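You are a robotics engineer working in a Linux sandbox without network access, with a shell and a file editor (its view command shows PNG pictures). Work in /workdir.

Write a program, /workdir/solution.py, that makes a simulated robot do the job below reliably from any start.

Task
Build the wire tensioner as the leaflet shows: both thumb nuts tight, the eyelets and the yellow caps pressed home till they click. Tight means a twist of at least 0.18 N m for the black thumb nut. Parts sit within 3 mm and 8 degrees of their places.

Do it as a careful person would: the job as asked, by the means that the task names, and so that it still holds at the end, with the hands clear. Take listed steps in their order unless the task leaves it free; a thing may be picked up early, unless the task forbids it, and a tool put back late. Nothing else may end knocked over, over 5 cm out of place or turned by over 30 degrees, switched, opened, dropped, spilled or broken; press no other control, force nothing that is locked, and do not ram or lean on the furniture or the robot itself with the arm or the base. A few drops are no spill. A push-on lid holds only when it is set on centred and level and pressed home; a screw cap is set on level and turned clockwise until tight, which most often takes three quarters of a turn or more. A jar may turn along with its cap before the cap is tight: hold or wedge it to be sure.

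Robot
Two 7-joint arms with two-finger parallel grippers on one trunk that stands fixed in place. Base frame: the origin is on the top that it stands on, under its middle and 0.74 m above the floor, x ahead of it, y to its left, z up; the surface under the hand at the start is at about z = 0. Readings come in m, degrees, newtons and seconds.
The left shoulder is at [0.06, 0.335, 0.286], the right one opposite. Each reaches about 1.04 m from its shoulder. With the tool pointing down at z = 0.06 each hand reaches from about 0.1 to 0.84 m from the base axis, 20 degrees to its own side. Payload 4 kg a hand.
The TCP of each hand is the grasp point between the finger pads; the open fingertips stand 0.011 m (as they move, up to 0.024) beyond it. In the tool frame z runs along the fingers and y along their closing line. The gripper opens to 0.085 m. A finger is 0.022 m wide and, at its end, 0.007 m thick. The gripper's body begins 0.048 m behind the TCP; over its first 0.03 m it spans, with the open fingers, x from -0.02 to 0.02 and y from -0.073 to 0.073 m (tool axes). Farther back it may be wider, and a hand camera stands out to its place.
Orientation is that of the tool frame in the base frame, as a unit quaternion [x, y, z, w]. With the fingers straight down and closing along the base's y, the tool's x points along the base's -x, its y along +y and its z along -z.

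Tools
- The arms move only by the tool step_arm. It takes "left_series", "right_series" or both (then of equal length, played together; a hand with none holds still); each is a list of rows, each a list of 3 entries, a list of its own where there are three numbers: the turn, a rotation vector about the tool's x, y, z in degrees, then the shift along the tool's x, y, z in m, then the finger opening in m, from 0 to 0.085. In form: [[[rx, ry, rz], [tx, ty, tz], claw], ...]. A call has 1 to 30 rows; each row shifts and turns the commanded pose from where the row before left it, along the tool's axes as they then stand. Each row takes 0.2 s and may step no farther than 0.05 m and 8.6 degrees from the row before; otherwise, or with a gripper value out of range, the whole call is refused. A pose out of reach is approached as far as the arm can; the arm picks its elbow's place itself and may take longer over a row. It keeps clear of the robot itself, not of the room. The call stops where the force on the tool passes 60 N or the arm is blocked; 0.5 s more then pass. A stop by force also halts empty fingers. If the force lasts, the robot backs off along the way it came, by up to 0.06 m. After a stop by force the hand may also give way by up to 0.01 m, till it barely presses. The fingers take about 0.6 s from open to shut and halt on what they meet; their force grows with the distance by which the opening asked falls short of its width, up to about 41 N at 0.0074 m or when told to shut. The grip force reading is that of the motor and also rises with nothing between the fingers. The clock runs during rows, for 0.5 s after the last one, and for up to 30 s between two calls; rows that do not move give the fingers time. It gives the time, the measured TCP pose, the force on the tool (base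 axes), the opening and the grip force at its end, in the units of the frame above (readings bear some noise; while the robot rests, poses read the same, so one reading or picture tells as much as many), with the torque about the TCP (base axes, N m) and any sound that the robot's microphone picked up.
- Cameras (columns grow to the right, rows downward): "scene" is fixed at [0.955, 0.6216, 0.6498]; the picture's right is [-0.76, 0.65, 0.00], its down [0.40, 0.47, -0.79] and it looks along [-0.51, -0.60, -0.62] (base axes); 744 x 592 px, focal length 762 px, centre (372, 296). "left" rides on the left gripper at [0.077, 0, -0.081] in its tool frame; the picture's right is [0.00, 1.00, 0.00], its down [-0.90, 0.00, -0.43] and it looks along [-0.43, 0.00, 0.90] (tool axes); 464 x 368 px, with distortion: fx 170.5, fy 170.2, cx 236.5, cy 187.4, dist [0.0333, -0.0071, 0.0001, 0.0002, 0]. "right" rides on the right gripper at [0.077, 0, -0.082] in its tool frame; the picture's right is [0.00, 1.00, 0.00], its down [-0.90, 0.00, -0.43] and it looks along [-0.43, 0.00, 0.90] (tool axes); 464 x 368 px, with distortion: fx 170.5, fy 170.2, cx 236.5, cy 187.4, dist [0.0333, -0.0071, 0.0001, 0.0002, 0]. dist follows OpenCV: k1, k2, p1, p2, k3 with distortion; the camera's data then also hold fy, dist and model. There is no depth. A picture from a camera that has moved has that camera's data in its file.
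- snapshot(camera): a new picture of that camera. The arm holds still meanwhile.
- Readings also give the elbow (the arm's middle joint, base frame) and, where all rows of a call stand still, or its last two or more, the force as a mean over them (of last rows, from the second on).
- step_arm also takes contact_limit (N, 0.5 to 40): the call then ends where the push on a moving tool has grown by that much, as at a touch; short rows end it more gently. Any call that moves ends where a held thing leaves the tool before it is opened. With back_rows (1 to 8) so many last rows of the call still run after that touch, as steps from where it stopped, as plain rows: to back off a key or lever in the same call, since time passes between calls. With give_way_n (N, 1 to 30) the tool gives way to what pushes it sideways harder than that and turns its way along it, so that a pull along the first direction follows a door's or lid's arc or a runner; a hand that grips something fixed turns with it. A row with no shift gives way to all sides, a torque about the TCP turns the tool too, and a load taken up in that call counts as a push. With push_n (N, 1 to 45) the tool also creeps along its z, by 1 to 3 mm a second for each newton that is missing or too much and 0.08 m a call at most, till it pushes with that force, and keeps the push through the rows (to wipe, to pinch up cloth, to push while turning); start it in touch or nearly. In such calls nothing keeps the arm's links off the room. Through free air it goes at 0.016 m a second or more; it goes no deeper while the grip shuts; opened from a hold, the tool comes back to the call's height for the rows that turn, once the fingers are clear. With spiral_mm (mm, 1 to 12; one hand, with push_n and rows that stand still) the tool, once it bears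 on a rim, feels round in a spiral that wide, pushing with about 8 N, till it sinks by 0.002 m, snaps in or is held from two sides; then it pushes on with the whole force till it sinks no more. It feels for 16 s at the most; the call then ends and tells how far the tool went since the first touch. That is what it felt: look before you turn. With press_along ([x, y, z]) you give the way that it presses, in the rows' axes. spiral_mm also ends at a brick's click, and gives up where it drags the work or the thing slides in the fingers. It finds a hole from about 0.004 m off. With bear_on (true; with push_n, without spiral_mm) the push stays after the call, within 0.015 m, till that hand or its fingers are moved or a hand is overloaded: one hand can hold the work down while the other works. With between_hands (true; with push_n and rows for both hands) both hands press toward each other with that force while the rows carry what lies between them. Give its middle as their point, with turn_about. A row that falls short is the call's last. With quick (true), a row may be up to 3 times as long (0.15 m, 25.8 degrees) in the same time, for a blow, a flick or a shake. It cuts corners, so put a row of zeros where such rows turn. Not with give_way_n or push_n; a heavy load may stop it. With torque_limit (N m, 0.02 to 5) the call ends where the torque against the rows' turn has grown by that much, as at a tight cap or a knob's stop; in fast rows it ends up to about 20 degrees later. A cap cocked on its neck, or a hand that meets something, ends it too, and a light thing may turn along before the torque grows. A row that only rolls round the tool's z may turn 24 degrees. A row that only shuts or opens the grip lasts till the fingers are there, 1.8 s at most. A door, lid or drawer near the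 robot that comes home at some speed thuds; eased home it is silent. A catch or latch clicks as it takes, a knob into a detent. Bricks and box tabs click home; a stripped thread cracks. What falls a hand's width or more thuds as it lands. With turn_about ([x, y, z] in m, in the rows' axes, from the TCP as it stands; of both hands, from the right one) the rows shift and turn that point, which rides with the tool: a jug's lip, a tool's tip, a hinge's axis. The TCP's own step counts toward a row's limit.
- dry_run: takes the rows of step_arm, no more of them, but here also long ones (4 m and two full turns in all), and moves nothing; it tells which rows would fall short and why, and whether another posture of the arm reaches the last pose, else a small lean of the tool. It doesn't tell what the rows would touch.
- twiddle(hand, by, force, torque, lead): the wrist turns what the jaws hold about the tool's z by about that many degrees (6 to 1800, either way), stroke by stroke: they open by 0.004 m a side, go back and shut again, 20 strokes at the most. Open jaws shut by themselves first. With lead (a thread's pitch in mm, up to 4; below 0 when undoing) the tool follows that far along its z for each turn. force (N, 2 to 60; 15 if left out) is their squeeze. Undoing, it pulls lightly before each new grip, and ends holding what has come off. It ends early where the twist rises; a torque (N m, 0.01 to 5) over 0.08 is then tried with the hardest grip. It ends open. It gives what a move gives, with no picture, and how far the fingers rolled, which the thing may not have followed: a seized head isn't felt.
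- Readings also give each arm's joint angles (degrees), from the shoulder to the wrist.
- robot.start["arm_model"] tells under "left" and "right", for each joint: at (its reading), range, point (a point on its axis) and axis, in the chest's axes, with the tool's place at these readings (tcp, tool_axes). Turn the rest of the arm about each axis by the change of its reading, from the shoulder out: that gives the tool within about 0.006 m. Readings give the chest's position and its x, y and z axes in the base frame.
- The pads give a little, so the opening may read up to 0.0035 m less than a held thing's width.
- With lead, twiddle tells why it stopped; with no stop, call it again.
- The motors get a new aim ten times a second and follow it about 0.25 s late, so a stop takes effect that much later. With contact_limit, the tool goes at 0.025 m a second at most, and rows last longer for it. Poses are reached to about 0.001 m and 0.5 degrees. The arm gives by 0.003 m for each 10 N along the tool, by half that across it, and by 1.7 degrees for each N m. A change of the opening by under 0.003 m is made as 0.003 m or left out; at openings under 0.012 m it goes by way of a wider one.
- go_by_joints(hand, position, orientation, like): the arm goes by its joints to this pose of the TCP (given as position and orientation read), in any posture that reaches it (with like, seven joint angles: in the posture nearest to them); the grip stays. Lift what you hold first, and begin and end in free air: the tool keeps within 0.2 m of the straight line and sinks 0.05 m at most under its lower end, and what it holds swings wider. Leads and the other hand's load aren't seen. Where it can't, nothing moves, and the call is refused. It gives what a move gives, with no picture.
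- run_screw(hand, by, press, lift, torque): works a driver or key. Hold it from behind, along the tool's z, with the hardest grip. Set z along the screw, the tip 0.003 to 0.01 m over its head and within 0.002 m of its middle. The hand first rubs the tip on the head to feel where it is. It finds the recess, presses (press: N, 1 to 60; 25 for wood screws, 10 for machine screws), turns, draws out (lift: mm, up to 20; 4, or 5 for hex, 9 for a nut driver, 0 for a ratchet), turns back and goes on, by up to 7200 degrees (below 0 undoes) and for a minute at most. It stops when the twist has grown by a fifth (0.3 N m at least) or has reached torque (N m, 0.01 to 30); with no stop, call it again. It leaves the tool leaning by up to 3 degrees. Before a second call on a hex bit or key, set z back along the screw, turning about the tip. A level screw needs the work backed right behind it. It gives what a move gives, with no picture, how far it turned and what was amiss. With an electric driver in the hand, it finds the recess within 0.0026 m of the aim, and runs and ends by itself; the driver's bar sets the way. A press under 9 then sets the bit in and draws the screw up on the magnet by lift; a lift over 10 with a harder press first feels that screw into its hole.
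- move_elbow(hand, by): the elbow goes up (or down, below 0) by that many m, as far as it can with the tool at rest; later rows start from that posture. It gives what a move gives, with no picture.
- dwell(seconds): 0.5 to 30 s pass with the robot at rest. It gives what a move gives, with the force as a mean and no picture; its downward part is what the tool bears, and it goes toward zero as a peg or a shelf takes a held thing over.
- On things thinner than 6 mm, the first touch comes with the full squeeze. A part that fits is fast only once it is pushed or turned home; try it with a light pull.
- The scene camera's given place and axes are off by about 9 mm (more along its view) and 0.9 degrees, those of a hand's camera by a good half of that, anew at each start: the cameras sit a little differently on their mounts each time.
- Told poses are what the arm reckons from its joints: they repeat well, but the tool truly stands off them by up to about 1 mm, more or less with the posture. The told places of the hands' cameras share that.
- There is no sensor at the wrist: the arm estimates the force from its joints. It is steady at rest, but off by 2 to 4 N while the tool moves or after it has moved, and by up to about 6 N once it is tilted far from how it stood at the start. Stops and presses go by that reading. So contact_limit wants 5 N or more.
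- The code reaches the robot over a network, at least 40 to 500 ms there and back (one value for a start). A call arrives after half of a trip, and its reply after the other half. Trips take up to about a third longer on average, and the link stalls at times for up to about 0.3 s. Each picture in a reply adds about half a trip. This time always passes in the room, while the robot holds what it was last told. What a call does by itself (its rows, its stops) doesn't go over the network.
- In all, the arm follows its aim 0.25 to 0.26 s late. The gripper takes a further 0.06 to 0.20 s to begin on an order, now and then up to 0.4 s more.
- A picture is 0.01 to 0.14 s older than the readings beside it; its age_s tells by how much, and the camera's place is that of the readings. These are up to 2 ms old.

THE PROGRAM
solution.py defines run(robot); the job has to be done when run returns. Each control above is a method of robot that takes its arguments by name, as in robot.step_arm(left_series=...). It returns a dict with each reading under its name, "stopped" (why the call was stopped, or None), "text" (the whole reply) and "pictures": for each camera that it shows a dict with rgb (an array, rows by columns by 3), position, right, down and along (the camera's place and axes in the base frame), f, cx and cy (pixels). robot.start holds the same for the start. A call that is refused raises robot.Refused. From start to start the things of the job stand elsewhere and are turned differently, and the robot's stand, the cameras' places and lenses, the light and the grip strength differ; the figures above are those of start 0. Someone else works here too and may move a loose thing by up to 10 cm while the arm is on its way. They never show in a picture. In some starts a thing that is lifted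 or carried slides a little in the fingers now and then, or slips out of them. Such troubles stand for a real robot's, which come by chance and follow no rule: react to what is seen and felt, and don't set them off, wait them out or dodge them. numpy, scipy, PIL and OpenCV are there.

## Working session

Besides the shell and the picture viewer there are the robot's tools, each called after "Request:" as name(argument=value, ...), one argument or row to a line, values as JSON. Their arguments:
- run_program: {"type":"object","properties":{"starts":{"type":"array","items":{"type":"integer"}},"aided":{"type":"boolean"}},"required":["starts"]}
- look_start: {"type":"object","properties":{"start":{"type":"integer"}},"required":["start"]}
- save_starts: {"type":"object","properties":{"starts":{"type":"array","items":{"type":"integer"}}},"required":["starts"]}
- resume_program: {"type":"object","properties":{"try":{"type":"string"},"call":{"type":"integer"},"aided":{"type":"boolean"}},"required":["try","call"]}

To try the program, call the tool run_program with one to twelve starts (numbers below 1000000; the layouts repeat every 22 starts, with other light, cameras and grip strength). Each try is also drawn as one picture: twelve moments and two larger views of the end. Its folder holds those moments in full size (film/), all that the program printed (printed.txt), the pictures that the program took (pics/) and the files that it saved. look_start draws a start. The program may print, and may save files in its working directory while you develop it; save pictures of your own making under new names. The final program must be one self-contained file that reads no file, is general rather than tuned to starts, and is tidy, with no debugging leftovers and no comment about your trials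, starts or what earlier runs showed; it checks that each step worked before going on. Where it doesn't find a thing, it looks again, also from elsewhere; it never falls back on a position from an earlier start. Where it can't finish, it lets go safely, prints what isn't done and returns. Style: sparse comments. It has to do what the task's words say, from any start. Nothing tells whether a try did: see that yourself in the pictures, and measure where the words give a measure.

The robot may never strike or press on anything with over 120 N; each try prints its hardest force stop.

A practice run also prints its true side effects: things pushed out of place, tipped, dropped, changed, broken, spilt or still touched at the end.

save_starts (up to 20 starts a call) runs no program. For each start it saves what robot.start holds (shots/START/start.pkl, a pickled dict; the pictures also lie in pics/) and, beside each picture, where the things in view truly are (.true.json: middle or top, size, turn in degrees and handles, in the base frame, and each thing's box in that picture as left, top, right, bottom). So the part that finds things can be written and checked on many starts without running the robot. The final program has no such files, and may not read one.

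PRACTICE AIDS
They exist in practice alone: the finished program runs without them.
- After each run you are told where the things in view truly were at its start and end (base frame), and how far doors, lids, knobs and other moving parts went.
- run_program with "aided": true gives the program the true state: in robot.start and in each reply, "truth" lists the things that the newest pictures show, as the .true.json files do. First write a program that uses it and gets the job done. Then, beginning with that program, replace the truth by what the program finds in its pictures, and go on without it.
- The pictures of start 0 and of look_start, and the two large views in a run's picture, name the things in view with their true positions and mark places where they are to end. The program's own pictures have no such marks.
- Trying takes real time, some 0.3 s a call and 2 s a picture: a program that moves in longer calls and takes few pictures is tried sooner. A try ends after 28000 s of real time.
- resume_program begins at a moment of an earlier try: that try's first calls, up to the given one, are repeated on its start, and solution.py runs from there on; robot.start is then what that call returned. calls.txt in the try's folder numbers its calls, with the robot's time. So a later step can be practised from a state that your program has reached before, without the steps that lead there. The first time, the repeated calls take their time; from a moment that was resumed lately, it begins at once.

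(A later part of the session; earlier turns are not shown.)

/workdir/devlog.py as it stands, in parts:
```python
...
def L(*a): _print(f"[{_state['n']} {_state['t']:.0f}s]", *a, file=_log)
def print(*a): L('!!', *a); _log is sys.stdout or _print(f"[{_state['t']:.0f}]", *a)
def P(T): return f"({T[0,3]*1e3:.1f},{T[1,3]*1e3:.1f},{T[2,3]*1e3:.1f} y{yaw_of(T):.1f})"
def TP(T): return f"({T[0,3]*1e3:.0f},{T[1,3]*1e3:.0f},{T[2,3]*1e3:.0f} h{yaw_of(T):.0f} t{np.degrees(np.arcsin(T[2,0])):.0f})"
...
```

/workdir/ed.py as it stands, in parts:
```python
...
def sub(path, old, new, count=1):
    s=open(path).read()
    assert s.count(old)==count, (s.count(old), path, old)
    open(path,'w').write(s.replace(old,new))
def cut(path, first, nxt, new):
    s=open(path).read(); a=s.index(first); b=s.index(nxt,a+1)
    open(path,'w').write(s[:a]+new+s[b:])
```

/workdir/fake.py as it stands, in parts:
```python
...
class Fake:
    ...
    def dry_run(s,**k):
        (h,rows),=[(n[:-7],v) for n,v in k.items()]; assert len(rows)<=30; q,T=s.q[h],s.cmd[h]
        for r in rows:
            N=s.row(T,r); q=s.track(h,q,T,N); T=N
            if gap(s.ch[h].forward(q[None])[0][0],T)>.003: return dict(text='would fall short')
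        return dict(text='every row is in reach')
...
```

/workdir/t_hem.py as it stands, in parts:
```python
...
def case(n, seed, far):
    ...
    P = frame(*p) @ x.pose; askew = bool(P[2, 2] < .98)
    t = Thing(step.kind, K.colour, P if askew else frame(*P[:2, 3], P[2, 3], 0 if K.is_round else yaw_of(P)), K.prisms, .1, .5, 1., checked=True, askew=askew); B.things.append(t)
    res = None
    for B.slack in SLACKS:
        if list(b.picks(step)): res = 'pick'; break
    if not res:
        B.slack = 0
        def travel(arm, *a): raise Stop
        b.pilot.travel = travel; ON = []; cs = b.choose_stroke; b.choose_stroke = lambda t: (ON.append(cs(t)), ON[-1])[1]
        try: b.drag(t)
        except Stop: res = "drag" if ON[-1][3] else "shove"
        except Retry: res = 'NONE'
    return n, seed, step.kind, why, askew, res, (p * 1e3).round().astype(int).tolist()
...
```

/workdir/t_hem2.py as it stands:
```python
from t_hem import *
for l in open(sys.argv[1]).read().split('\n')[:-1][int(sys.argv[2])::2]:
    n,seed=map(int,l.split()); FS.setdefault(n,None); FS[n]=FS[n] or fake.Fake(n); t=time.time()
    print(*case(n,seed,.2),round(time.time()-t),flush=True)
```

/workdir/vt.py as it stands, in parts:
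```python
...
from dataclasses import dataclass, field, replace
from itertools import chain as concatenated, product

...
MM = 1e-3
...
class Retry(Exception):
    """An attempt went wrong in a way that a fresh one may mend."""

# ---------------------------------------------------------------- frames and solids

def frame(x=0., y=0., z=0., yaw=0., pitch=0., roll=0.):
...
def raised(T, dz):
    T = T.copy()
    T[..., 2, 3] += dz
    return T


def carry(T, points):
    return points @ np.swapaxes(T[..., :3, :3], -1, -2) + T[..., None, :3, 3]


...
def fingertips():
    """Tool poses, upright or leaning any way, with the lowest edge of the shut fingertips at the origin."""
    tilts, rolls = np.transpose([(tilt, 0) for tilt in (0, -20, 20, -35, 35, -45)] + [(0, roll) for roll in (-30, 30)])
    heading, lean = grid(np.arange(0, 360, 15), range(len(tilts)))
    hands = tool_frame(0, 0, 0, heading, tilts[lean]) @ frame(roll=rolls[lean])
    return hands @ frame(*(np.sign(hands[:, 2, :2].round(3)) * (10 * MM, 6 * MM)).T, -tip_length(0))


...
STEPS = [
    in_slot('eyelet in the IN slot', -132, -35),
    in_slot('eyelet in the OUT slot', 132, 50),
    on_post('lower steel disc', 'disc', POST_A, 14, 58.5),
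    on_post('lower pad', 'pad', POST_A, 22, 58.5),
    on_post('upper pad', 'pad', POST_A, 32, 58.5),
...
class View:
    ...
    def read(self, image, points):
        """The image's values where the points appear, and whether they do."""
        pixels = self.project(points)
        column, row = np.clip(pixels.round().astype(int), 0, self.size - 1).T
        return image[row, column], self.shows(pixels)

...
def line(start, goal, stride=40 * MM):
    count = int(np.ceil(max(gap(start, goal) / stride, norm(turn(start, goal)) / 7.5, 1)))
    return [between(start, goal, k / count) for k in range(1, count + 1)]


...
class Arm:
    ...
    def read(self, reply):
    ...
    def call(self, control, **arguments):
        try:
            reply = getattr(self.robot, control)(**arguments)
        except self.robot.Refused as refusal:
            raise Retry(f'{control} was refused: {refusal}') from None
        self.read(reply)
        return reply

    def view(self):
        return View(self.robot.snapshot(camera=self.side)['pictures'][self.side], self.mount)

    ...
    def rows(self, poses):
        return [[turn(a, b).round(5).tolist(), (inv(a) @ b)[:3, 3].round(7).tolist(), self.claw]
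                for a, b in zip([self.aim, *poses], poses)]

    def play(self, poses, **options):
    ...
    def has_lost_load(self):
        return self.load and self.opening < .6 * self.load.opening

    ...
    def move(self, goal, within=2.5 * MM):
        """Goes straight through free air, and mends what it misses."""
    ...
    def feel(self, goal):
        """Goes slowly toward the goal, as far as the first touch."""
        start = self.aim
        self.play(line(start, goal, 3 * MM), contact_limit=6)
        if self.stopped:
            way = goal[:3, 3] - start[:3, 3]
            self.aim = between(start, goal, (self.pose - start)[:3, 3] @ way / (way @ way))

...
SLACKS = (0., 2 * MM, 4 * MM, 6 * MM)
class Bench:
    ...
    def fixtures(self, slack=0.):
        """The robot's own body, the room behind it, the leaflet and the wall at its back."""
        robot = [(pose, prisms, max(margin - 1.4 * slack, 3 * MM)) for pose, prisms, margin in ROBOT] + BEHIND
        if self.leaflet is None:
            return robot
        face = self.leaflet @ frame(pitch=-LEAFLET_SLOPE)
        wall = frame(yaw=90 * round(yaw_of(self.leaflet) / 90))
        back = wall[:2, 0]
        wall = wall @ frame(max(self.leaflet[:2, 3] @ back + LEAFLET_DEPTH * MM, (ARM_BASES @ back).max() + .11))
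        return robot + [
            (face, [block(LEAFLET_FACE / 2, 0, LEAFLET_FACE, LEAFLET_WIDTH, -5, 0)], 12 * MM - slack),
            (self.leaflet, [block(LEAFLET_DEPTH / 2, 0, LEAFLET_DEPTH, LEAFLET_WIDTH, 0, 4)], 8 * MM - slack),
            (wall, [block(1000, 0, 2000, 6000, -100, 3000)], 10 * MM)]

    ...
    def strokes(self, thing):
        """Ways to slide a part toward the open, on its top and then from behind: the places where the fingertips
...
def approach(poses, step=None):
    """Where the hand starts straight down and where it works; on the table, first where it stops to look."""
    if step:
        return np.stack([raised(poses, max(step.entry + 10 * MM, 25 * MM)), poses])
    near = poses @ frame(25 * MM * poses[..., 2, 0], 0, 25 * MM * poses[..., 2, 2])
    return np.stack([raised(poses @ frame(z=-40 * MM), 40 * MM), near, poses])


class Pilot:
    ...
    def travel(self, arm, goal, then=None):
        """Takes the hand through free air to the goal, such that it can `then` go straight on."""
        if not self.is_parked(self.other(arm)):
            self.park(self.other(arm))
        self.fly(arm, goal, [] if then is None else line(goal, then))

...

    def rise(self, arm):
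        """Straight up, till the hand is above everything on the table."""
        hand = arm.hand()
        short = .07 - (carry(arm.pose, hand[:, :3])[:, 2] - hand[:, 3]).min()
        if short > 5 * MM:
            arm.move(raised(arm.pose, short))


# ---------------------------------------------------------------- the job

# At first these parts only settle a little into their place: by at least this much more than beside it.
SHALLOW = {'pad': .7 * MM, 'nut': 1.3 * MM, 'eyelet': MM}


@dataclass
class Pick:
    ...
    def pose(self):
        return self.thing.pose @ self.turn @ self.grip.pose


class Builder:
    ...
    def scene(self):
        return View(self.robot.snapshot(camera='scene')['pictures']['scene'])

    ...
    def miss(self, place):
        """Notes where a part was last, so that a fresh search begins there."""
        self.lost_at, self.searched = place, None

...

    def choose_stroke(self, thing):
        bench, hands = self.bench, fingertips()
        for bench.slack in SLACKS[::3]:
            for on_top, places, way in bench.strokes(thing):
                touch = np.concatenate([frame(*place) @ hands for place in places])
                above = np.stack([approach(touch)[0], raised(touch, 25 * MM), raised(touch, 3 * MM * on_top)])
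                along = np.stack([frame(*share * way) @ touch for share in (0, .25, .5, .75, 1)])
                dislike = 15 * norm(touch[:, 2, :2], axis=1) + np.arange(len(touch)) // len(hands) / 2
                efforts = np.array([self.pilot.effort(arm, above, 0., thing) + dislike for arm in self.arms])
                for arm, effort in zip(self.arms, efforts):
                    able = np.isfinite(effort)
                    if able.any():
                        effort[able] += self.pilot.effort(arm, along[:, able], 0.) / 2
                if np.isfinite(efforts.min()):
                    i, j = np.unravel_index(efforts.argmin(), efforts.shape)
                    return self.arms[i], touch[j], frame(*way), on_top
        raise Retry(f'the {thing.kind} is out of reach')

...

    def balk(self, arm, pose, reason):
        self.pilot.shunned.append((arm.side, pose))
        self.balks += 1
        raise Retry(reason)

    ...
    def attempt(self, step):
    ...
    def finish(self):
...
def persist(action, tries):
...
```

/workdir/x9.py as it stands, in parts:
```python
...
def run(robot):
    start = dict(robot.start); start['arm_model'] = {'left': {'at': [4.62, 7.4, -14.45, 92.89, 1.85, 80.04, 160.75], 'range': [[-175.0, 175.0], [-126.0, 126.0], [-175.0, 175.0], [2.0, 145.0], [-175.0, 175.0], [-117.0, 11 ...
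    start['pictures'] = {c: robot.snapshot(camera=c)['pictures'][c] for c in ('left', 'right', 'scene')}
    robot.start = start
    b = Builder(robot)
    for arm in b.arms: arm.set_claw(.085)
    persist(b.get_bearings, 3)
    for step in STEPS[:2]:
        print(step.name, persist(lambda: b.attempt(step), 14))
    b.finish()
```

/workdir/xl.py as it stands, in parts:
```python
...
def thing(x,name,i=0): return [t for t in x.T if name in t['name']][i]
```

```bash
cd /workdir && awk '/STEP eyelet in the OUT/{f=1} f' runs/043_start196/log.txt | grep -v 'flew.*,25[0-9] \|move_elbow' | cut -c1-260 | head -90
```

```text
[65 204s] STEP eyelet in the OUT slot real 163
[66 205s] !! found no eyelet that can be taken and fitted
[66 205s] STEP eyelet in the OUT slot real 164
[68 210s]   flew right (444,-25,168 h-75 t-0) [49, 32, 16, 90, -10, 59, -105]
[70 213s]   flew right (420,-56,169 h0 t0) [35, 28, -2, 97, 2, 55, -39]
[72 216s]   flew right (442,-87,169 h75 t0) [18, 30, -21, 97, 13, 56, 31]
[75 221s]   flew right (474,-140,148 h105 t20) [-6, 34, -26, 100, -8, 49, 95]
[76 221s]   located 4 (451.3,-55.2,0.0 y-0.1) [-1.1 -3.7  1.9] [ 0.06 -0.05 -0.11]
[77 226s]   flew right (119,89,66 h120 t-0) [74, 36, -11, 109, 11, 36, 28]
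[80 231s]   flew right (-5,154,66 h-150 t-0) [86, 42, -19, 96, 18, 45, 97]
[82 235s]   flew right (146,3,65 h-150 t-0) [63, 30, -16, 124, 18, 28, 117]
[83 235s]   examined eyelet -> eyelet (38.9,52.9,10.9 y-61.0) askew tilt 89 doubt 0 []
[83 235s] !! found no eyelet that can be taken and fitted
[83 235s] STEP eyelet in the OUT slot real 193
[85 244s]   flew right (479,-70,168 h150 t0) [30, 33, -3, 89, 2, 59, 118]
[87 248s]   flew right (444,-86,169 h75 t0) [43, 28, 16, 98, -9, 55, 51]
[90 253s]   flew right (419,-56,169 h-0 t-0) [56, 29, 28, 98, -16, 57, -23]
[93 257s]   flew right (389,7,148 h-45 t20) [71, 35, 21, 94, 10, 56, -104]
[94 257s]   located 4 (451.3,-55.1,0.0 y-0.0) [-1.5 -3.7  1.9] [ 0.05 -0.01 -0.11]
[94 257s]   search for eyelet 0
[95 262s]   flew right (379,-64,260 h40 t-0) [36, 17, -5, 95, 2, 68, -1]
[97 266s]   flew right (-43,130,65 h30 t0) [99, 40, -6, 100, 6, 41, -77]
[99 271s]   flew right (125,-8,104 h60 t0) [68, 22, -14, 125, 9, 34, -28]
[102 280s]   flew right (-4,152,65 h-150 t0) [86, 42, -18, 96, 17, 45, 98]
[103 280s]   examined eyelet -> eyelet (39.0,52.6,10.6 y-61.3) askew tilt 89 doubt 0 [('e eyelet', [0.033, 0.048, 0.011], 90)]
[104 292s]   flew right (85,62,95 h45 t-45) [81, 55, 17, 79, -28, 92, -10]
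[105 293s]   flew right (67,43,53 h45 t-45) [82, 58, 17, 84, -30, 86, -8]
[106 296s]     feel free [ 0.2  0.  21.1] F -0.4
[107 297s]     feel free [ 0.3  0.2 21.1] F -0.5
[108 301s]     feel free [ 34.1 -33.8  21.1] F -0.2
[111 304s] !! found no eyelet that can be taken and fitted
[111 304s] STEP eyelet in the OUT slot real 252
[112 327s]     step_arm {} (66.9,43.2,56.8 y45.3) F [1.2, -2.9, 0.4] op 0.0 q [82, 58, 17, 84, -30, 87, -8] ["right hand out of reach, approached as far as the arm can: row 2 (row 2: the arm would meet the robot's body; short by 0.006 m and 0.0 degrees)"]
[112 327s]     dry run refused (-31,179,70 h-150 t-0) right hand would fall short: row 1 (row 1: the arm would meet the robot's body; short by 0.045 m and 8.0 degrees; another posture of the arm reaches the last pose)
[112 327s]     dry run refused (-31,179,70 h-150 t-0) right hand would fall short: row 1 (row 1: the arm would meet the robot's body; short by 0.03 m and 6.0 degrees; another posture of the arm reaches the last pose)
[112 327s]     dry run refused (-31,179,70 h-150 t-0) right hand would fall short: row 1 (row 1: the arm would meet the robot's body; short by 0.037 m and 6.0 degrees; another posture of the arm reaches the last pose)
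[112 327s]     dry run refused (-31,179,70 h-150 t-0) right hand would fall short: row 1 (row 1: the arm would meet the robot's body; short by 0.035 m and 6.0 degrees; another posture of the arm reaches the last pose)
[112 327s]     dry run refused (-31,179,70 h-150 t-0) right hand would fall short: row 1 (row 1: the arm would meet the robot's body; short by 0.045 m and 8.0 degrees; another posture of the arm reaches the last pose)
[112 327s]     dry run refused (-31,179,70 h-150 t-0) right hand would fall short: row 1 (row 1: the arm would meet the robot's body; short by 0.03 m and 6.0 degrees; another posture of the arm reaches the last pose)
[112 327s]     dry run refused (-31,179,70 h-150 t-0) right hand would fall short: row 1 (row 1: the arm would meet the robot's body; short by 0.037 m and 6.0 degrees; another posture of the arm reaches the last pose)
[112 327s]     dry run refused (-31,179,70 h-150 t-0) right hand would fall short: row 1 (row 1: the arm would meet the robot's body; short by 0.035 m and 6.0 degrees; another posture of the arm reaches the last pose)
[112 327s]     dry run refused (-31,179,70 h-150 t-0) right hand would fall short: row 1 (row 1: the arm would meet the robot's body; short by 0.045 m and 8.0 degrees; another posture of the arm reaches the last pose)
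[112 327s]     dry run refused (-31,179,70 h-150 t-0) right hand would fall short: row 1 (row 1: the arm would meet the robot's body; short by 0.03 m and 6.0 degrees; another posture of the arm reaches the last pose)
[112 327s]     dry run refused (-31,179,70 h-150 t-0) right hand would fall short: row 1 (row 1: the arm would meet the robot's body; short by 0.037 m and 6.0 degrees; another posture of the arm reaches the last pose)
[112 327s]     dry run refused (-31,179,70 h-150 t-0) right hand would fall short: row 1 (row 1: the arm would meet the robot's body; short by 0.035 m and 6.0 degrees; another posture of the arm reaches the last pose)
[112 327s]     dry run refused (-31,179,70 h-150 t-0) right hand would fall short: row 1 (row 1: the arm would meet the robot's body; short by 0.045 m and 8.0 degrees; another posture of the arm reaches the last pose)
[112 327s]     dry run refused (-31,179,70 h-150 t-0) right hand would fall short: row 1 (row 1: the arm would meet the robot's body; short by 0.03 m and 6.0 degrees; another posture of the arm reaches the last pose)
[112 327s]     dry run refused (-31,179,70 h-150 t-0) right hand would fall short: row 1 (row 1: the arm would meet the robot's body; short by 0.037 m and 6.0 degrees; another posture of the arm reaches the last pose)
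[112 327s]     dry run refused (-31,179,70 h-150 t-0) right hand would fall short: row 1 (row 1: the arm would meet the robot's body; short by 0.035 m and 6.0 degrees; another posture of the arm reaches the last pose)
[115 350s]   flew right (121,28,68 h-150 t0) [69, 31, -14, 121, 14, 30, 117]
[117 353s]   flew right (132,73,70 h120 t0) [87, 33, 11, 112, -10, 35, 50]
[119 357s]   flew right (-31,178,70 h-150 t-0) [93, 44, -12, 90, 12, 48, 100]
[120 357s]   examined eyelet -> eyelet (35.3,59.9,10.0 y120.5) askew tilt 83 doubt 0 [('e eyelet', [0.033, 0.048, 0.011], 90)]
[120 357s] !! found no eyelet that can be taken and fitted
[120 357s] STEP eyelet in the OUT slot real 321
[122 366s]   flew right (480,-70,168 h150 t0) [33, 32, 3, 89, -2, 59, 120]
[124 370s]   flew right (443,-86,169 h75 t0) [47, 28, 21, 98, -12, 56, 54]
[127 374s]   flew right (420,-55,169 h-0 t0) [50, 28, 18, 98, -10, 55, -28]
[130 379s]   flew right (388,7,148 h-45 t20) [67, 34, 14, 94, 14, 57, -108]
[131 379s]   located 4 (451.3,-55.1,0.0 y-0.0) [-1.3 -3.4  2. ] [ 0.09 -0.01 -0.12]
[131 379s]   search for eyelet 0
[134 388s]   flew right (-39,130,65 h30 t-0) [96, 40, -9, 100, 8, 41, -80]
[136 392s]   flew right (130,-8,105 h60 t0) [64, 23, -17, 124, 12, 34, -29]
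[139 402s]   flew right (-2,151,65 h-150 t-0) [88, 42, -15, 96, 15, 44, 100]
[140 402s]   examined eyelet -> eyelet (39.0,52.8,10.7 y-60.8) askew tilt 89 doubt 0 [('e eyelet', [0.033, 0.048, 0.011], 90)]
[140 402s] !! found no eyelet that can be taken and fitted
[140 402s] STEP eyelet in the OUT slot real 360
[143 412s]   flew right (480,-71,168 h150 t0) [31, 32, -1, 89, 1, 59, 118]
[145 416s]   flew right (442,-86,169 h75 t0) [44, 28, 18, 98, -10, 56, 52]
[148 420s]   flew right (420,-55,169 h0 t-0) [59, 30, 33, 98, -18, 58, -20]
[151 424s]   flew right (390,8,147 h-45 t20) [71, 35, 20, 94, 10, 56, -105]
[152 424s]   located 4 (451.2,-55.0,0.0 y-0.0) [-1.3 -3.5  2. ] [ 0.08 -0.01 -0.14]
[152 424s]   search for eyelet 0
[155 434s]   flew right (-38,128,67 h30 t0) [98, 39, -6, 101, 6, 41, -77]
[157 438s]   flew right (130,-10,104 h60 t-0) [66, 23, -14, 125, 9, 34, -27]
[160 445s]   flew right (106,-85,104 h180 t-0) [47, 19, -40, 137, 26, 30, 72]
[161 445s]   examined eyelet -> eyelet (38.9,52.2,10.2 y-59.8) askew tilt 90 doubt 0 []
[162 458s]   flew right (39,91,94 h30 t-45) [66, 54, -11, 82, -22, 80, -34]
[163 459s]   flew right (16,79,52 h30 t-45) [68, 57, -11, 86, -23, 72, -33]
[164 462s]     feel free [ 0.8 -0.8  0.6] F -1.3
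[165 463s]     feel free [ 0.9 -0.4  1.1] F -1.2
[166 467s]     feel free [-0.5 -0.   0.3] F -1.0
[167 468s]     step_arm {} (58.9,52.5,37.2 y29.9) F [0.8, -0.3, -1.4] op 0.0 q [64, 57, -9, 90, -22, 71, -27] ["right hand out of reach, approached as far as the arm can: row 1 (row 1: the arm would meet the robot's body; short by 0.016 m and 0.0 degrees)"]
[168 468s]     step_arm {} (58.8,52.6,36.9 y29.8) F [0.9, -0.3, -1.6] op 0.0 q [64, 57, -9, 90, -22, 71, -27] ["right hand out of reach, approached as far as the arm can: row 1 (row 1: the arm would meet the robot's body; short by 0.015 m and 0.0 degrees)"]
[169 469s]     step_arm {} (58.8,52.6,36.9 y29.8) F [0.9, -0.3, -1.6] op 0.0 q [64, 57, -9, 90, -22, 71, -27] ["right hand out of reach, approached as far as the arm can: row 1 (row 1: the arm would meet the robot's body; short by 0.015 m and 0.0 degrees)"]
[169 469s] !! the right hand did not get there: out of reach
[169 469s] STEP eyelet in the OUT slot real 416
[170 470s]     step_arm {} (58.9,52.6,37.0 y29.8) F [0.8, -0.3, -1.5] op 0.0 q [64, 57, -9, 90, -22, 71, -27] ["right hand out of reach, approached as far as the arm can: row 1 (row 1: the arm would meet the robot's body; short by 0.028 m and 0.0 degrees)"]
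[171 471s]     step_arm {} (58.9,52.6,36.9 y29.8) F [0.8, -0.3, -1.5] op 0.0 q [64, 57, -9, 90, -22, 71, -27] ["right hand out of reach, approached as far as the arm can: row 1 (row 1: the arm would meet the robot's body; short by 0.028 m and 0.0 degrees)"]
[172 472s]     step_arm {} (58.9,52.6,37.0 y29.8) F [0.8, -0.2, -1.5] op 0.0 q [64, 57, -9, 90, -22, 71, -27] ["right hand out of reach, approached as far as the arm can: row 1 (row 1: the arm would meet the robot's body; short by 0.028 m and 0.0 degrees)"]
```

```bash
cd /workdir && awk '$2>285 && $2<330' runs/043_start196/calls.txt | paste - - - - | head -12; python - <<'E'
s=open('/workdir/x9.py').read()
head=s[:s.index('    b = Builder')]
open('/workdir/x9h.py','w').write(head)
open('/workdir/x10.py','w').write(head+'''    b = Builder(robot); arm = b.arms[1]; arm.claw = 0
    def ex(r): return [x for x in r['text'].split('\\n') if x and not x.startswith(('left_', 'right_', 'time', 'chest'))]
    here = arm.pose; print(P(here))
    for d in ((0, 0, -.025), (0, 0, .025), (.02, .02, 0), (.02, -.02, 0), (-.02, .02, 0)):
        print(d, 'fine', robot.dry_run(right_series=arm.rows(line(here, frame(*d) @ here, .003)))['text'][:300])
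        print(d, 'one', robot.dry_run(right_series=arm.rows([frame(*d) @ here]))['text'][:300])
    r = arm.call('step_arm', right_series=arm.rows(line(here, raised(here, -.025), .003)), contact_limit=6); print(P(arm.pose), r['stopped'], ex(r))
    r = arm.call('step_arm', right_series=arm.rows(line(arm.pose, raised(here, -.025), .003))); print(P(arm.pose), r['stopped'], ex(r))
    r = arm.call('step_arm', right_series=arm.rows(line(arm.pose, raised(here, -.025), .03))); print(P(arm.pose), r['stopped'], ex(r))
    arm.view(); b.scene()
''')
E
cat vt.py devlog.py x10.py > solution.py
```

```text
210 286.5 s dry_run	211 291.9 s step_arm	212 292.1 s dry_run	213 293.1 s step_arm
214 296.3 s step_arm	215 297.1 s step_arm	216 301.1 s step_arm	217 302.1 s step_arm
218 303.3 s step_arm	219 304.3 s step_arm	220 327.2 s step_arm	
```

Request:
resume_program(
  try="043_start196",
  call=213,
  aided=true,
)

```text
start 196: the program ran to its end; ended at 300 s after 18 calls; force stops 0; side effects: none; picture: runs/044_start196/film.png
truly, at the start (base frame, m): tensioner plate middle [0.45, -0.055, 0.029], turned 0.0 degrees; steel pressure disc middle [0.228, -0.14, 0.004], turned 66.0 degrees; white wiper pad middle [0.443, -0.234, 0.005], turned -29.0 degrees; white wiper pad middle [0.41, 0.099, 0.005], turned -2.0 degrees; steel pressure disc middle [0.332, 0.17, 0.004], turned 14.0 degrees; tension wheel middle [0.206, 0.021, 0.008], turned 131.0 degrees; orange dancer arm middle [0.67, -0.067, 0.016], turned -80.0 degrees; pink guide pulley middle [0.799, -0.22, 0.006], turned -7.0 degrees; pink guide pulley middle [0.831, -0.045, 0.006], turned 43.0 degrees; black thumb nut middle [0.334, 0.06, 0.008], turned 151.0 degrees; black thumb nut middle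 [0.399, 0.165, 0.008], turned 102.0 degrees; yellow retaining cap middle [0.605, 0.15, 0.007], turned 46.0 degrees; yellow retaining cap middle [0.684, 0.146, 0.007], turned 18.0 degrees; yellow retaining cap middle [0.485, 0.154, 0.007], turned 34.0 degrees; red wire eyelet middle [0.641, -0.209, 0.007], turned 153.0 degrees; red wire eyelet middle [0.732, -0.008, 0.007], turned 173.0 degrees
truly, at the end (base frame, m): tensioner plate middle [0.45, -0.055, 0.029], turned 0.0 degrees; steel pressure disc middle [0.228, -0.14, 0.004], turned 66.0 degrees; white wiper pad middle [0.443, -0.234, 0.005], turned -29.0 degrees; white wiper pad middle [0.41, 0.099, 0.005], turned -2.0 degrees; steel pressure disc middle [0.332, 0.17, 0.004], turned 14.0 degrees; tension wheel middle [0.206, 0.021, 0.008], turned 131.0 degrees; orange dancer arm middle [0.67, -0.067, 0.016], turned -80.0 degrees; pink guide pulley middle [0.799, -0.22, 0.006], turned -7.0 degrees; pink guide pulley middle [0.831, -0.045, 0.006], turned 43.0 degrees; black thumb nut middle [0.334, 0.06, 0.008], turned 151.0 degrees; black thumb nut middle [0.399, 0.165, 0.008], turned 102.0 degrees; yellow retaining cap middle [0.605, 0.15, 0.007], turned 46.0 degrees; yellow retaining cap middle [0.684, 0.146, 0.007], turned 18.0 degrees; yellow retaining cap middle [0.485, 0.154, 0.007], turned 34.0 degrees; red wire eyelet middle [0.033, 0.048, 0.011], turned 28.0 degrees; red wire eyelet middle [0.318, -0.09, 0.023], turned 0.0 degrees
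[0] (67.3,42.8,53.4 y45.2)
[0] (0, 0, -0.025) fine every row is in reach
[0] (0, 0, -0.025) one every row is in reach
[0] (0, 0, 0.025) fine every row is in reach
[0] (0, 0, 0.025) one every row is in reach
[0] (0.02, 0.02, 0) fine every row is in reach
[0] (0.02, 0.02, 0) one every row is in reach
[0] (0.02, -0.02, 0) fine every row is in reach
[0] (0.02, -0.02, 0) one every row is in reach
[0] (-0.02, 0.02, 0) fine every row is in reach
[0] (-0.02, 0.02, 0) one right hand would fall short: row 1 (row 1: the arm would meet the robot's body; short by 0.027 m and 0.0 degrees; no clear posture reaches the last pose from here; it does with the tool turned by [7.0, 7.0, -11.0] degrees about the base axes)
[297] (66.7,42.9,28.4 y45.1) None ["right joints allow a turn about the tool's z of: [190.0, -260.0]"]
[299] (66.8,42.1,27.6 y45.1) None ["right joints allow a turn about the tool's z of: [190.0, -260.0]"]
[300] (67.0,43.0,28.2 y45.3) None ["right joints allow a turn about the tool's z of: [190.0, -260.0]"]
```

```bash
cd /workdir && cat > e12.py <<'E'
from ed import *
sub(G, "chain as concatenated, product", "chain as concatenated, islice, product")
sub(B, "max(margin - 1.4 * slack, 3 * MM)", "max(margin - slack, 6 * MM)")
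cut(J, "    def rise(self, arm):", "# ------", '''    def rise(self, arm):
        """Straight up, till the hand is above everything on the table; backward where the robot's body bars that."""
        hand = arm.hand()
        short = .07 - (carry(arm.pose, hand[:, :3])[:, 2] - hand[:, 3]).min()
        try:
            if short > 5 * MM:
                arm.move(raised(arm.pose, short))
        except Retry:
            if arm.stopped or arm.has_lost_load():
                raise
            arm.move(arm.pose @ frame(z=-50 * MM))


''')
cut(J, "    def choose_stroke(self, thing):", "    def balk(self", '''    def drags(self, thing):
        """The easiest arm and tool pose for each stroke on a part that can be done."""
        bench, hands = self.bench, fingertips()
        for bench.slack in (SLACKS[0], SLACKS[-1]):
            for on_top, places, way in bench.strokes(thing):
                touch = np.concatenate([frame(*place) @ hands for place in places])
                above = np.stack([approach(touch)[0], raised(touch, 25 * MM), raised(touch, 3 * MM * on_top)])
                along = np.stack([frame(*share * way) @ touch for share in (0, .25, .5, .75, 1)])
                dislike = 15 * norm(touch[:, 2, :2], axis=1) + np.arange(len(touch)) // len(hands) / 2
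                efforts = np.array([self.pilot.effort(arm, above, 0., thing) + dislike for arm in self.arms])
                for arm, effort in zip(self.arms, efforts):
                    able = np.isfinite(effort)
                    if able.any():
                        effort[able] += self.pilot.effort(arm, along[:, able], 0.) / 2
                if np.isfinite(efforts.min()):
                    i, j = np.unravel_index(efforts.argmin(), efforts.shape)
                    yield self.arms[i], touch[j], frame(*way), on_top

    def drag(self, thing):
        """Slides a part that is hemmed in toward the open with the shut fingertips, each time by another stroke."""
        self.bench.things.remove(thing)
        self.miss(thing.pose)
        options = list(islice(self.drags(thing), 1 + (self.balks - 1) // 3 % 3))
        if not options:
            raise Retry(f'the {thing.kind} is out of reach')
        arm, touch, shift, on_top = options[-1]
        arm.claw = 0
        self.pilot.travel(arm, approach(touch)[0])
        self.pilot.travel(arm, raised(touch, 25 * MM), touch)
        for _ in range(2):
            arm.feel(raised(touch, -8 * MM * on_top))
        if on_top:
            pressing = raised(arm.aim, -2 * MM)
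            arm.play([pressing] + line(pressing, shift @ pressing, 4 * MM))
        else:
            arm.feel(shift @ arm.aim)
        self.bench.things.append(replace(thing, pose=shift @ thing.pose, checked=False, askew=False, doubt=0))
        arm.aim = arm.pose
        arm.move(approach(arm.pose)[0])

''')
E
python e12.py && ./build.sh && sed -i 's/ON = \[\]; cs = b.choose_stroke; b.choose_stroke = lambda t: (ON.append(cs(t)), ON\[-1\])\[1\]/b.balks = 3; ON = []; cs = b.drags; b.drags = lambda t: (ON.append(x) or x for x in cs(t))/' t_hem.py
python t_hem2.py hard.txt 0 > g0.txt 2>&1 & python t_hem2.py hard.txt 1 > g1.txt 2>&1; wait; grep -h 'mast\|base\|NONE' g0.txt g1.txt
cat >> devlog.py <<'E'
_drags = Builder.drags
def _logged(s, t):
    for x in _drags(s, t):
        L('  stroke', x[0].side, 'top' if x[3] else 'behind', TP(x[1]), f'r{np.degrees(np.arcsin(x[1][2, 1])):.0f}', (x[2][:2, 3] * 1e3).round(), 'slack', s.bench.slack); yield x
Builder.drags = _logged
E
cat x9h.py > x9.py; cat >> x9.py <<'E'
    b = Builder(robot)
    persist(b.get_bearings, 3)
    b.bench.fitted.append(STEPS[0])
    b.bench.things = [t for t in b.bench.things if t.kind != 'eyelet' or t.pose[0, 3] < .2]
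    print(persist(lambda: b.attempt(STEPS[1]), 20))
    b.finish()
E
cat vt.py devlog.py x9.py > solution.py; awk '$2>200 && $2<207' runs/043_start196/calls.txt
```

```text
1 8 disc base True NONE [41, 282, 0] 14
2 8 pulley base False drag [119, -359, 0] 5
16 21 nut base False shove [79, -277, 0] 11
19 20 eyelet base False drag [128, 322, 0] 1
7 1 cap base True NONE [90, -279, 0] 11
15 4 nut mast False NONE [63, -4, 12] 12
16 3 pulley mast True shove [69, 10, 0] 15
152 200.4 s step_arm
153 201.2 s step_arm
154 202.0 s step_arm
155 203.1 s step_arm
156 203.9 s step_arm
157 204.7 s step_arm
158 205.1 s dry_run
```

```bash
cd /workdir; ls; ls runs | tail -8; wc -l src/*.py solution.py; cat build.sh; cat x9.py; cat x9h.py
```

```text
a.png
a0.txt
a1.txt
a2.txt
after.txt
am.py
b0.txt
b1.txt
b2.txt
ba.py
before.txt
bg
build.sh
cal11.pkl
cal_res0.pkl
cal_res1.pkl
caps.pkl
cs.py
det.pkl
det.txt
devlog.py
e.txt
e1.py
e10.py
e11.py
e12.py
e2.py
e3.py
e4.py
e4h.py
e5.py
e6.py
e7.py
e8.py
e9.py
ed.py
endcrop.py
exp1.py
exp2.py
exp3.py
eye.py
eyz.py
f0.txt
f1.txt
fa.txt
fake.py
fall.txt
fb.txt
fc.txt
fk.sh
g0.txt
g1.txt
h0.txt
h1.txt
hard.txt
l0.txt
l1.txt
l15.txt
l17.txt
l2.txt
l21.txt
l3.txt
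ld.py
lie.py
lie_t.py
log.txt
m.png
mont.py
ns.py
p.py
p1.py
pics
put.py
rect.py
rp.py
runs
sharp.npy
shim.py
shots
smp.py
smp_cache.pkl
solution.py
solution_ok041.py
src
src_041
src_ctx10
src_ctx11
src_ctx12
src_ctx7
src_ctx8
src_ctx9
src_old
start0
summ.py
t1.py
t2.py
t_124.py
t_127.py
t_15.py
t_15b.py
t_15c.py
t_3.py
t_57.py
t_c1.py
t_c2.py
t_c3.py
t_c4.py
t_cal.py
t_cal2.py
t_cal3.py
t_d1.py
t_d2.py
t_dbg.py
t_det.py
t_e.py
t_ey.py
t_feas.py
t_fix.py
t_foot.py
t_fp.py
t_fp2.py
t_fp3.py
t_g.py
t_h.py
t_hem.py
t_hem2.py
t_l17.py
t_leaf.py
t_load.py
t_n.py
t_n2.py
t_over.py
t_pl.py
t_pl2.py
t_pr.py
t_r.py
t_rep.py
t_rng.py
t_sharp.py
t_sight.py
t_slip.py
t_t.py
t_tone.py
t_un.py
t_v.py
t_w.py
t_way.py
t_way2.py
t_why.py
tr.py
v
vis0.py
vt.py
vw.py
x1.py
x10.py
x2.py
x3.py
x4.py
x5.py
x6.py
x7.py
x9.py
x9h.py
xl.py
041_start193
041_start194
041_start195
041_start196
041_start197
042_start20
043_start196
044_start196
   366 src/a_geometry.py
   435 src/b_vision.py
   294 src/c_arm.py
   158 src/d_bench.py
   815 src/e_job.py
  2148 solution.py
  4216 total
#!/bin/sh
cd /workdir; cat src/a_geometry.py src/b_vision.py src/c_arm.py src/d_bench.py src/e_job.py > vt.py
if [ "$1" = dev ]; then cat vt.py devlog.py > solution.py; elif [ "$1" = clean ]; then cp vt.py solution.py; fi


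# ---- experiment: go on from a moment of an earlier try
def run(robot):
    start = dict(robot.start); start['arm_model'] = {'left': {'at': [4.62, 7.4, -14.45, 92.89, 1.85, 80.04, 160.75], 'range': [[-175.0, 175.0], [-126.0, 126.0], [-175.0, 175.0], [2.0, 145.0], [-175.0, 175.0], [-117.0, 117.0], [-175.0, 175.0]], 'point': [[0.06, 0.33, -0.1283], [0.0604, 0.3354, 0.0], [0.088, 0.3395, 0.2087], [0.1129, 0.3313, 0.4175], [0.3046, 0.2575, 0.3813], [0.4029, 0.2229, 0.3628], [0.4026, 0.2228, 0.1954]], 'axis': [[0.0, 0.0, -1.0], [0.0806, 0.9968, 0.0], [0.1284, -0.0104, 0.9917], [0.3247, 0.9453, -0.0322], [0.9294, -0.3252, -0.1746], [0.3302, 0.9439, -0.0003], [-0.0016, 0.0002, -1.0]], 'slides': [False, False, False, False, False, False, False], 'tcp': [0.4024, 0.2228, 0.0533], 'tool_axes': [[-1.0, 0.0004, 0.0016], [0.0004, 1.0, 0.0002], [-0.0016, 0.0002, -1.0]]}, 'right': {'at': [-28.67, 30.14, -66.09, 81.84, 27.47, 85.34, 143.34], 'range': [[-175.0, 175.0], [-126.0, 126.0], [-175.0, 175.0], [2.0, 145.0], [-175.0, 175.0], [-117.0, 117.0], [-175.0, 175.0]], 'point': [[0.06, -0.33, -0.1283], [0.0574, -0.3347, 0.0], [0.1471, -0.391, 0.182], [0.2366, -0.437, 0.3668], [0.4004, -0.3086, 0.3533], [0.4851, -0.2456, 0.345], [0.4854, -0.2454, 0.1775]], 'axis': [[0.0, 0.0, 1.0], [0.4798, 0.8774, 0.0], [-0.4406, 0.2409, -0.8648], [-0.4992, 0.7349, 0.4591], [-0.801, -0.5934, 0.0788], [-0.5953, 0.8035, -0.0008], [-0.0024, -0.0009, 1.0]], 'slides': [False, False, False, False, False, False, False], 'tcp': [0.4858, -0.2452, 0.0355], 'tool_axes': [[-1.0, 0.0021, -0.0024], [0.0021, 1.0, 0.0009], [0.0024, 0.0009, -1.0]]}}
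    start['pictures'] = {c: robot.snapshot(camera=c)['pictures'][c] for c in ('left', 'right', 'scene')}
    robot.start = start
    b = Builder(robot)
    persist(b.get_bearings, 3)
    b.bench.fitted.append(STEPS[0])
    b.bench.things = [t for t in b.bench.things if t.kind != 'eyelet' or t.pose[0, 3] < .2]
    print(persist(lambda: b.attempt(STEPS[1]), 20))
    b.finish()


# ---- experiment: go on from a moment of an earlier try
def run(robot):
    start = dict(robot.start); start['arm_model'] = {'left': {'at': [4.62, 7.4, -14.45, 92.89, 1.85, 80.04, 160.75], 'range': [[-175.0, 175.0], [-126.0, 126.0], [-175.0, 175.0], [2.0, 145.0], [-175.0, 175.0], [-117.0, 117.0], [-175.0, 175.0]], 'point': [[0.06, 0.33, -0.1283], [0.0604, 0.3354, 0.0], [0.088, 0.3395, 0.2087], [0.1129, 0.3313, 0.4175], [0.3046, 0.2575, 0.3813], [0.4029, 0.2229, 0.3628], [0.4026, 0.2228, 0.1954]], 'axis': [[0.0, 0.0, -1.0], [0.0806, 0.9968, 0.0], [0.1284, -0.0104, 0.9917], [0.3247, 0.9453, -0.0322], [0.9294, -0.3252, -0.1746], [0.3302, 0.9439, -0.0003], [-0.0016, 0.0002, -1.0]], 'slides': [False, False, False, False, False, False, False], 'tcp': [0.4024, 0.2228, 0.0533], 'tool_axes': [[-1.0, 0.0004, 0.0016], [0.0004, 1.0, 0.0002], [-0.0016, 0.0002, -1.0]]}, 'right': {'at': [-28.67, 30.14, -66.09, 81.84, 27.47, 85.34, 143.34], 'range': [[-175.0, 175.0], [-126.0, 126.0], [-175.0, 175.0], [2.0, 145.0], [-175.0, 175.0], [-117.0, 117.0], [-175.0, 175.0]], 'point': [[0.06, -0.33, -0.1283], [0.0574, -0.3347, 0.0], [0.1471, -0.391, 0.182], [0.2366, -0.437, 0.3668], [0.4004, -0.3086, 0.3533], [0.4851, -0.2456, 0.345], [0.4854, -0.2454, 0.1775]], 'axis': [[0.0, 0.0, 1.0], [0.4798, 0.8774, 0.0], [-0.4406, 0.2409, -0.8648], [-0.4992, 0.7349, 0.4591], [-0.801, -0.5934, 0.0788], [-0.5953, 0.8035, -0.0008], [-0.0024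, -0.0009, 1.0]], 'slides': [False, False, False, False, False, False, False], 'tcp': [0.4858, -0.2452, 0.0355], 'tool_axes': [[-1.0, 0.0021, -0.0024], [0.0021, 1.0, 0.0009], [0.0024, 0.0009, -1.0]]}}
    start['pictures'] = {c: robot.snapshot(camera=c)['pictures'][c] for c in ('left', 'right', 'scene')}
    robot.start = start
```

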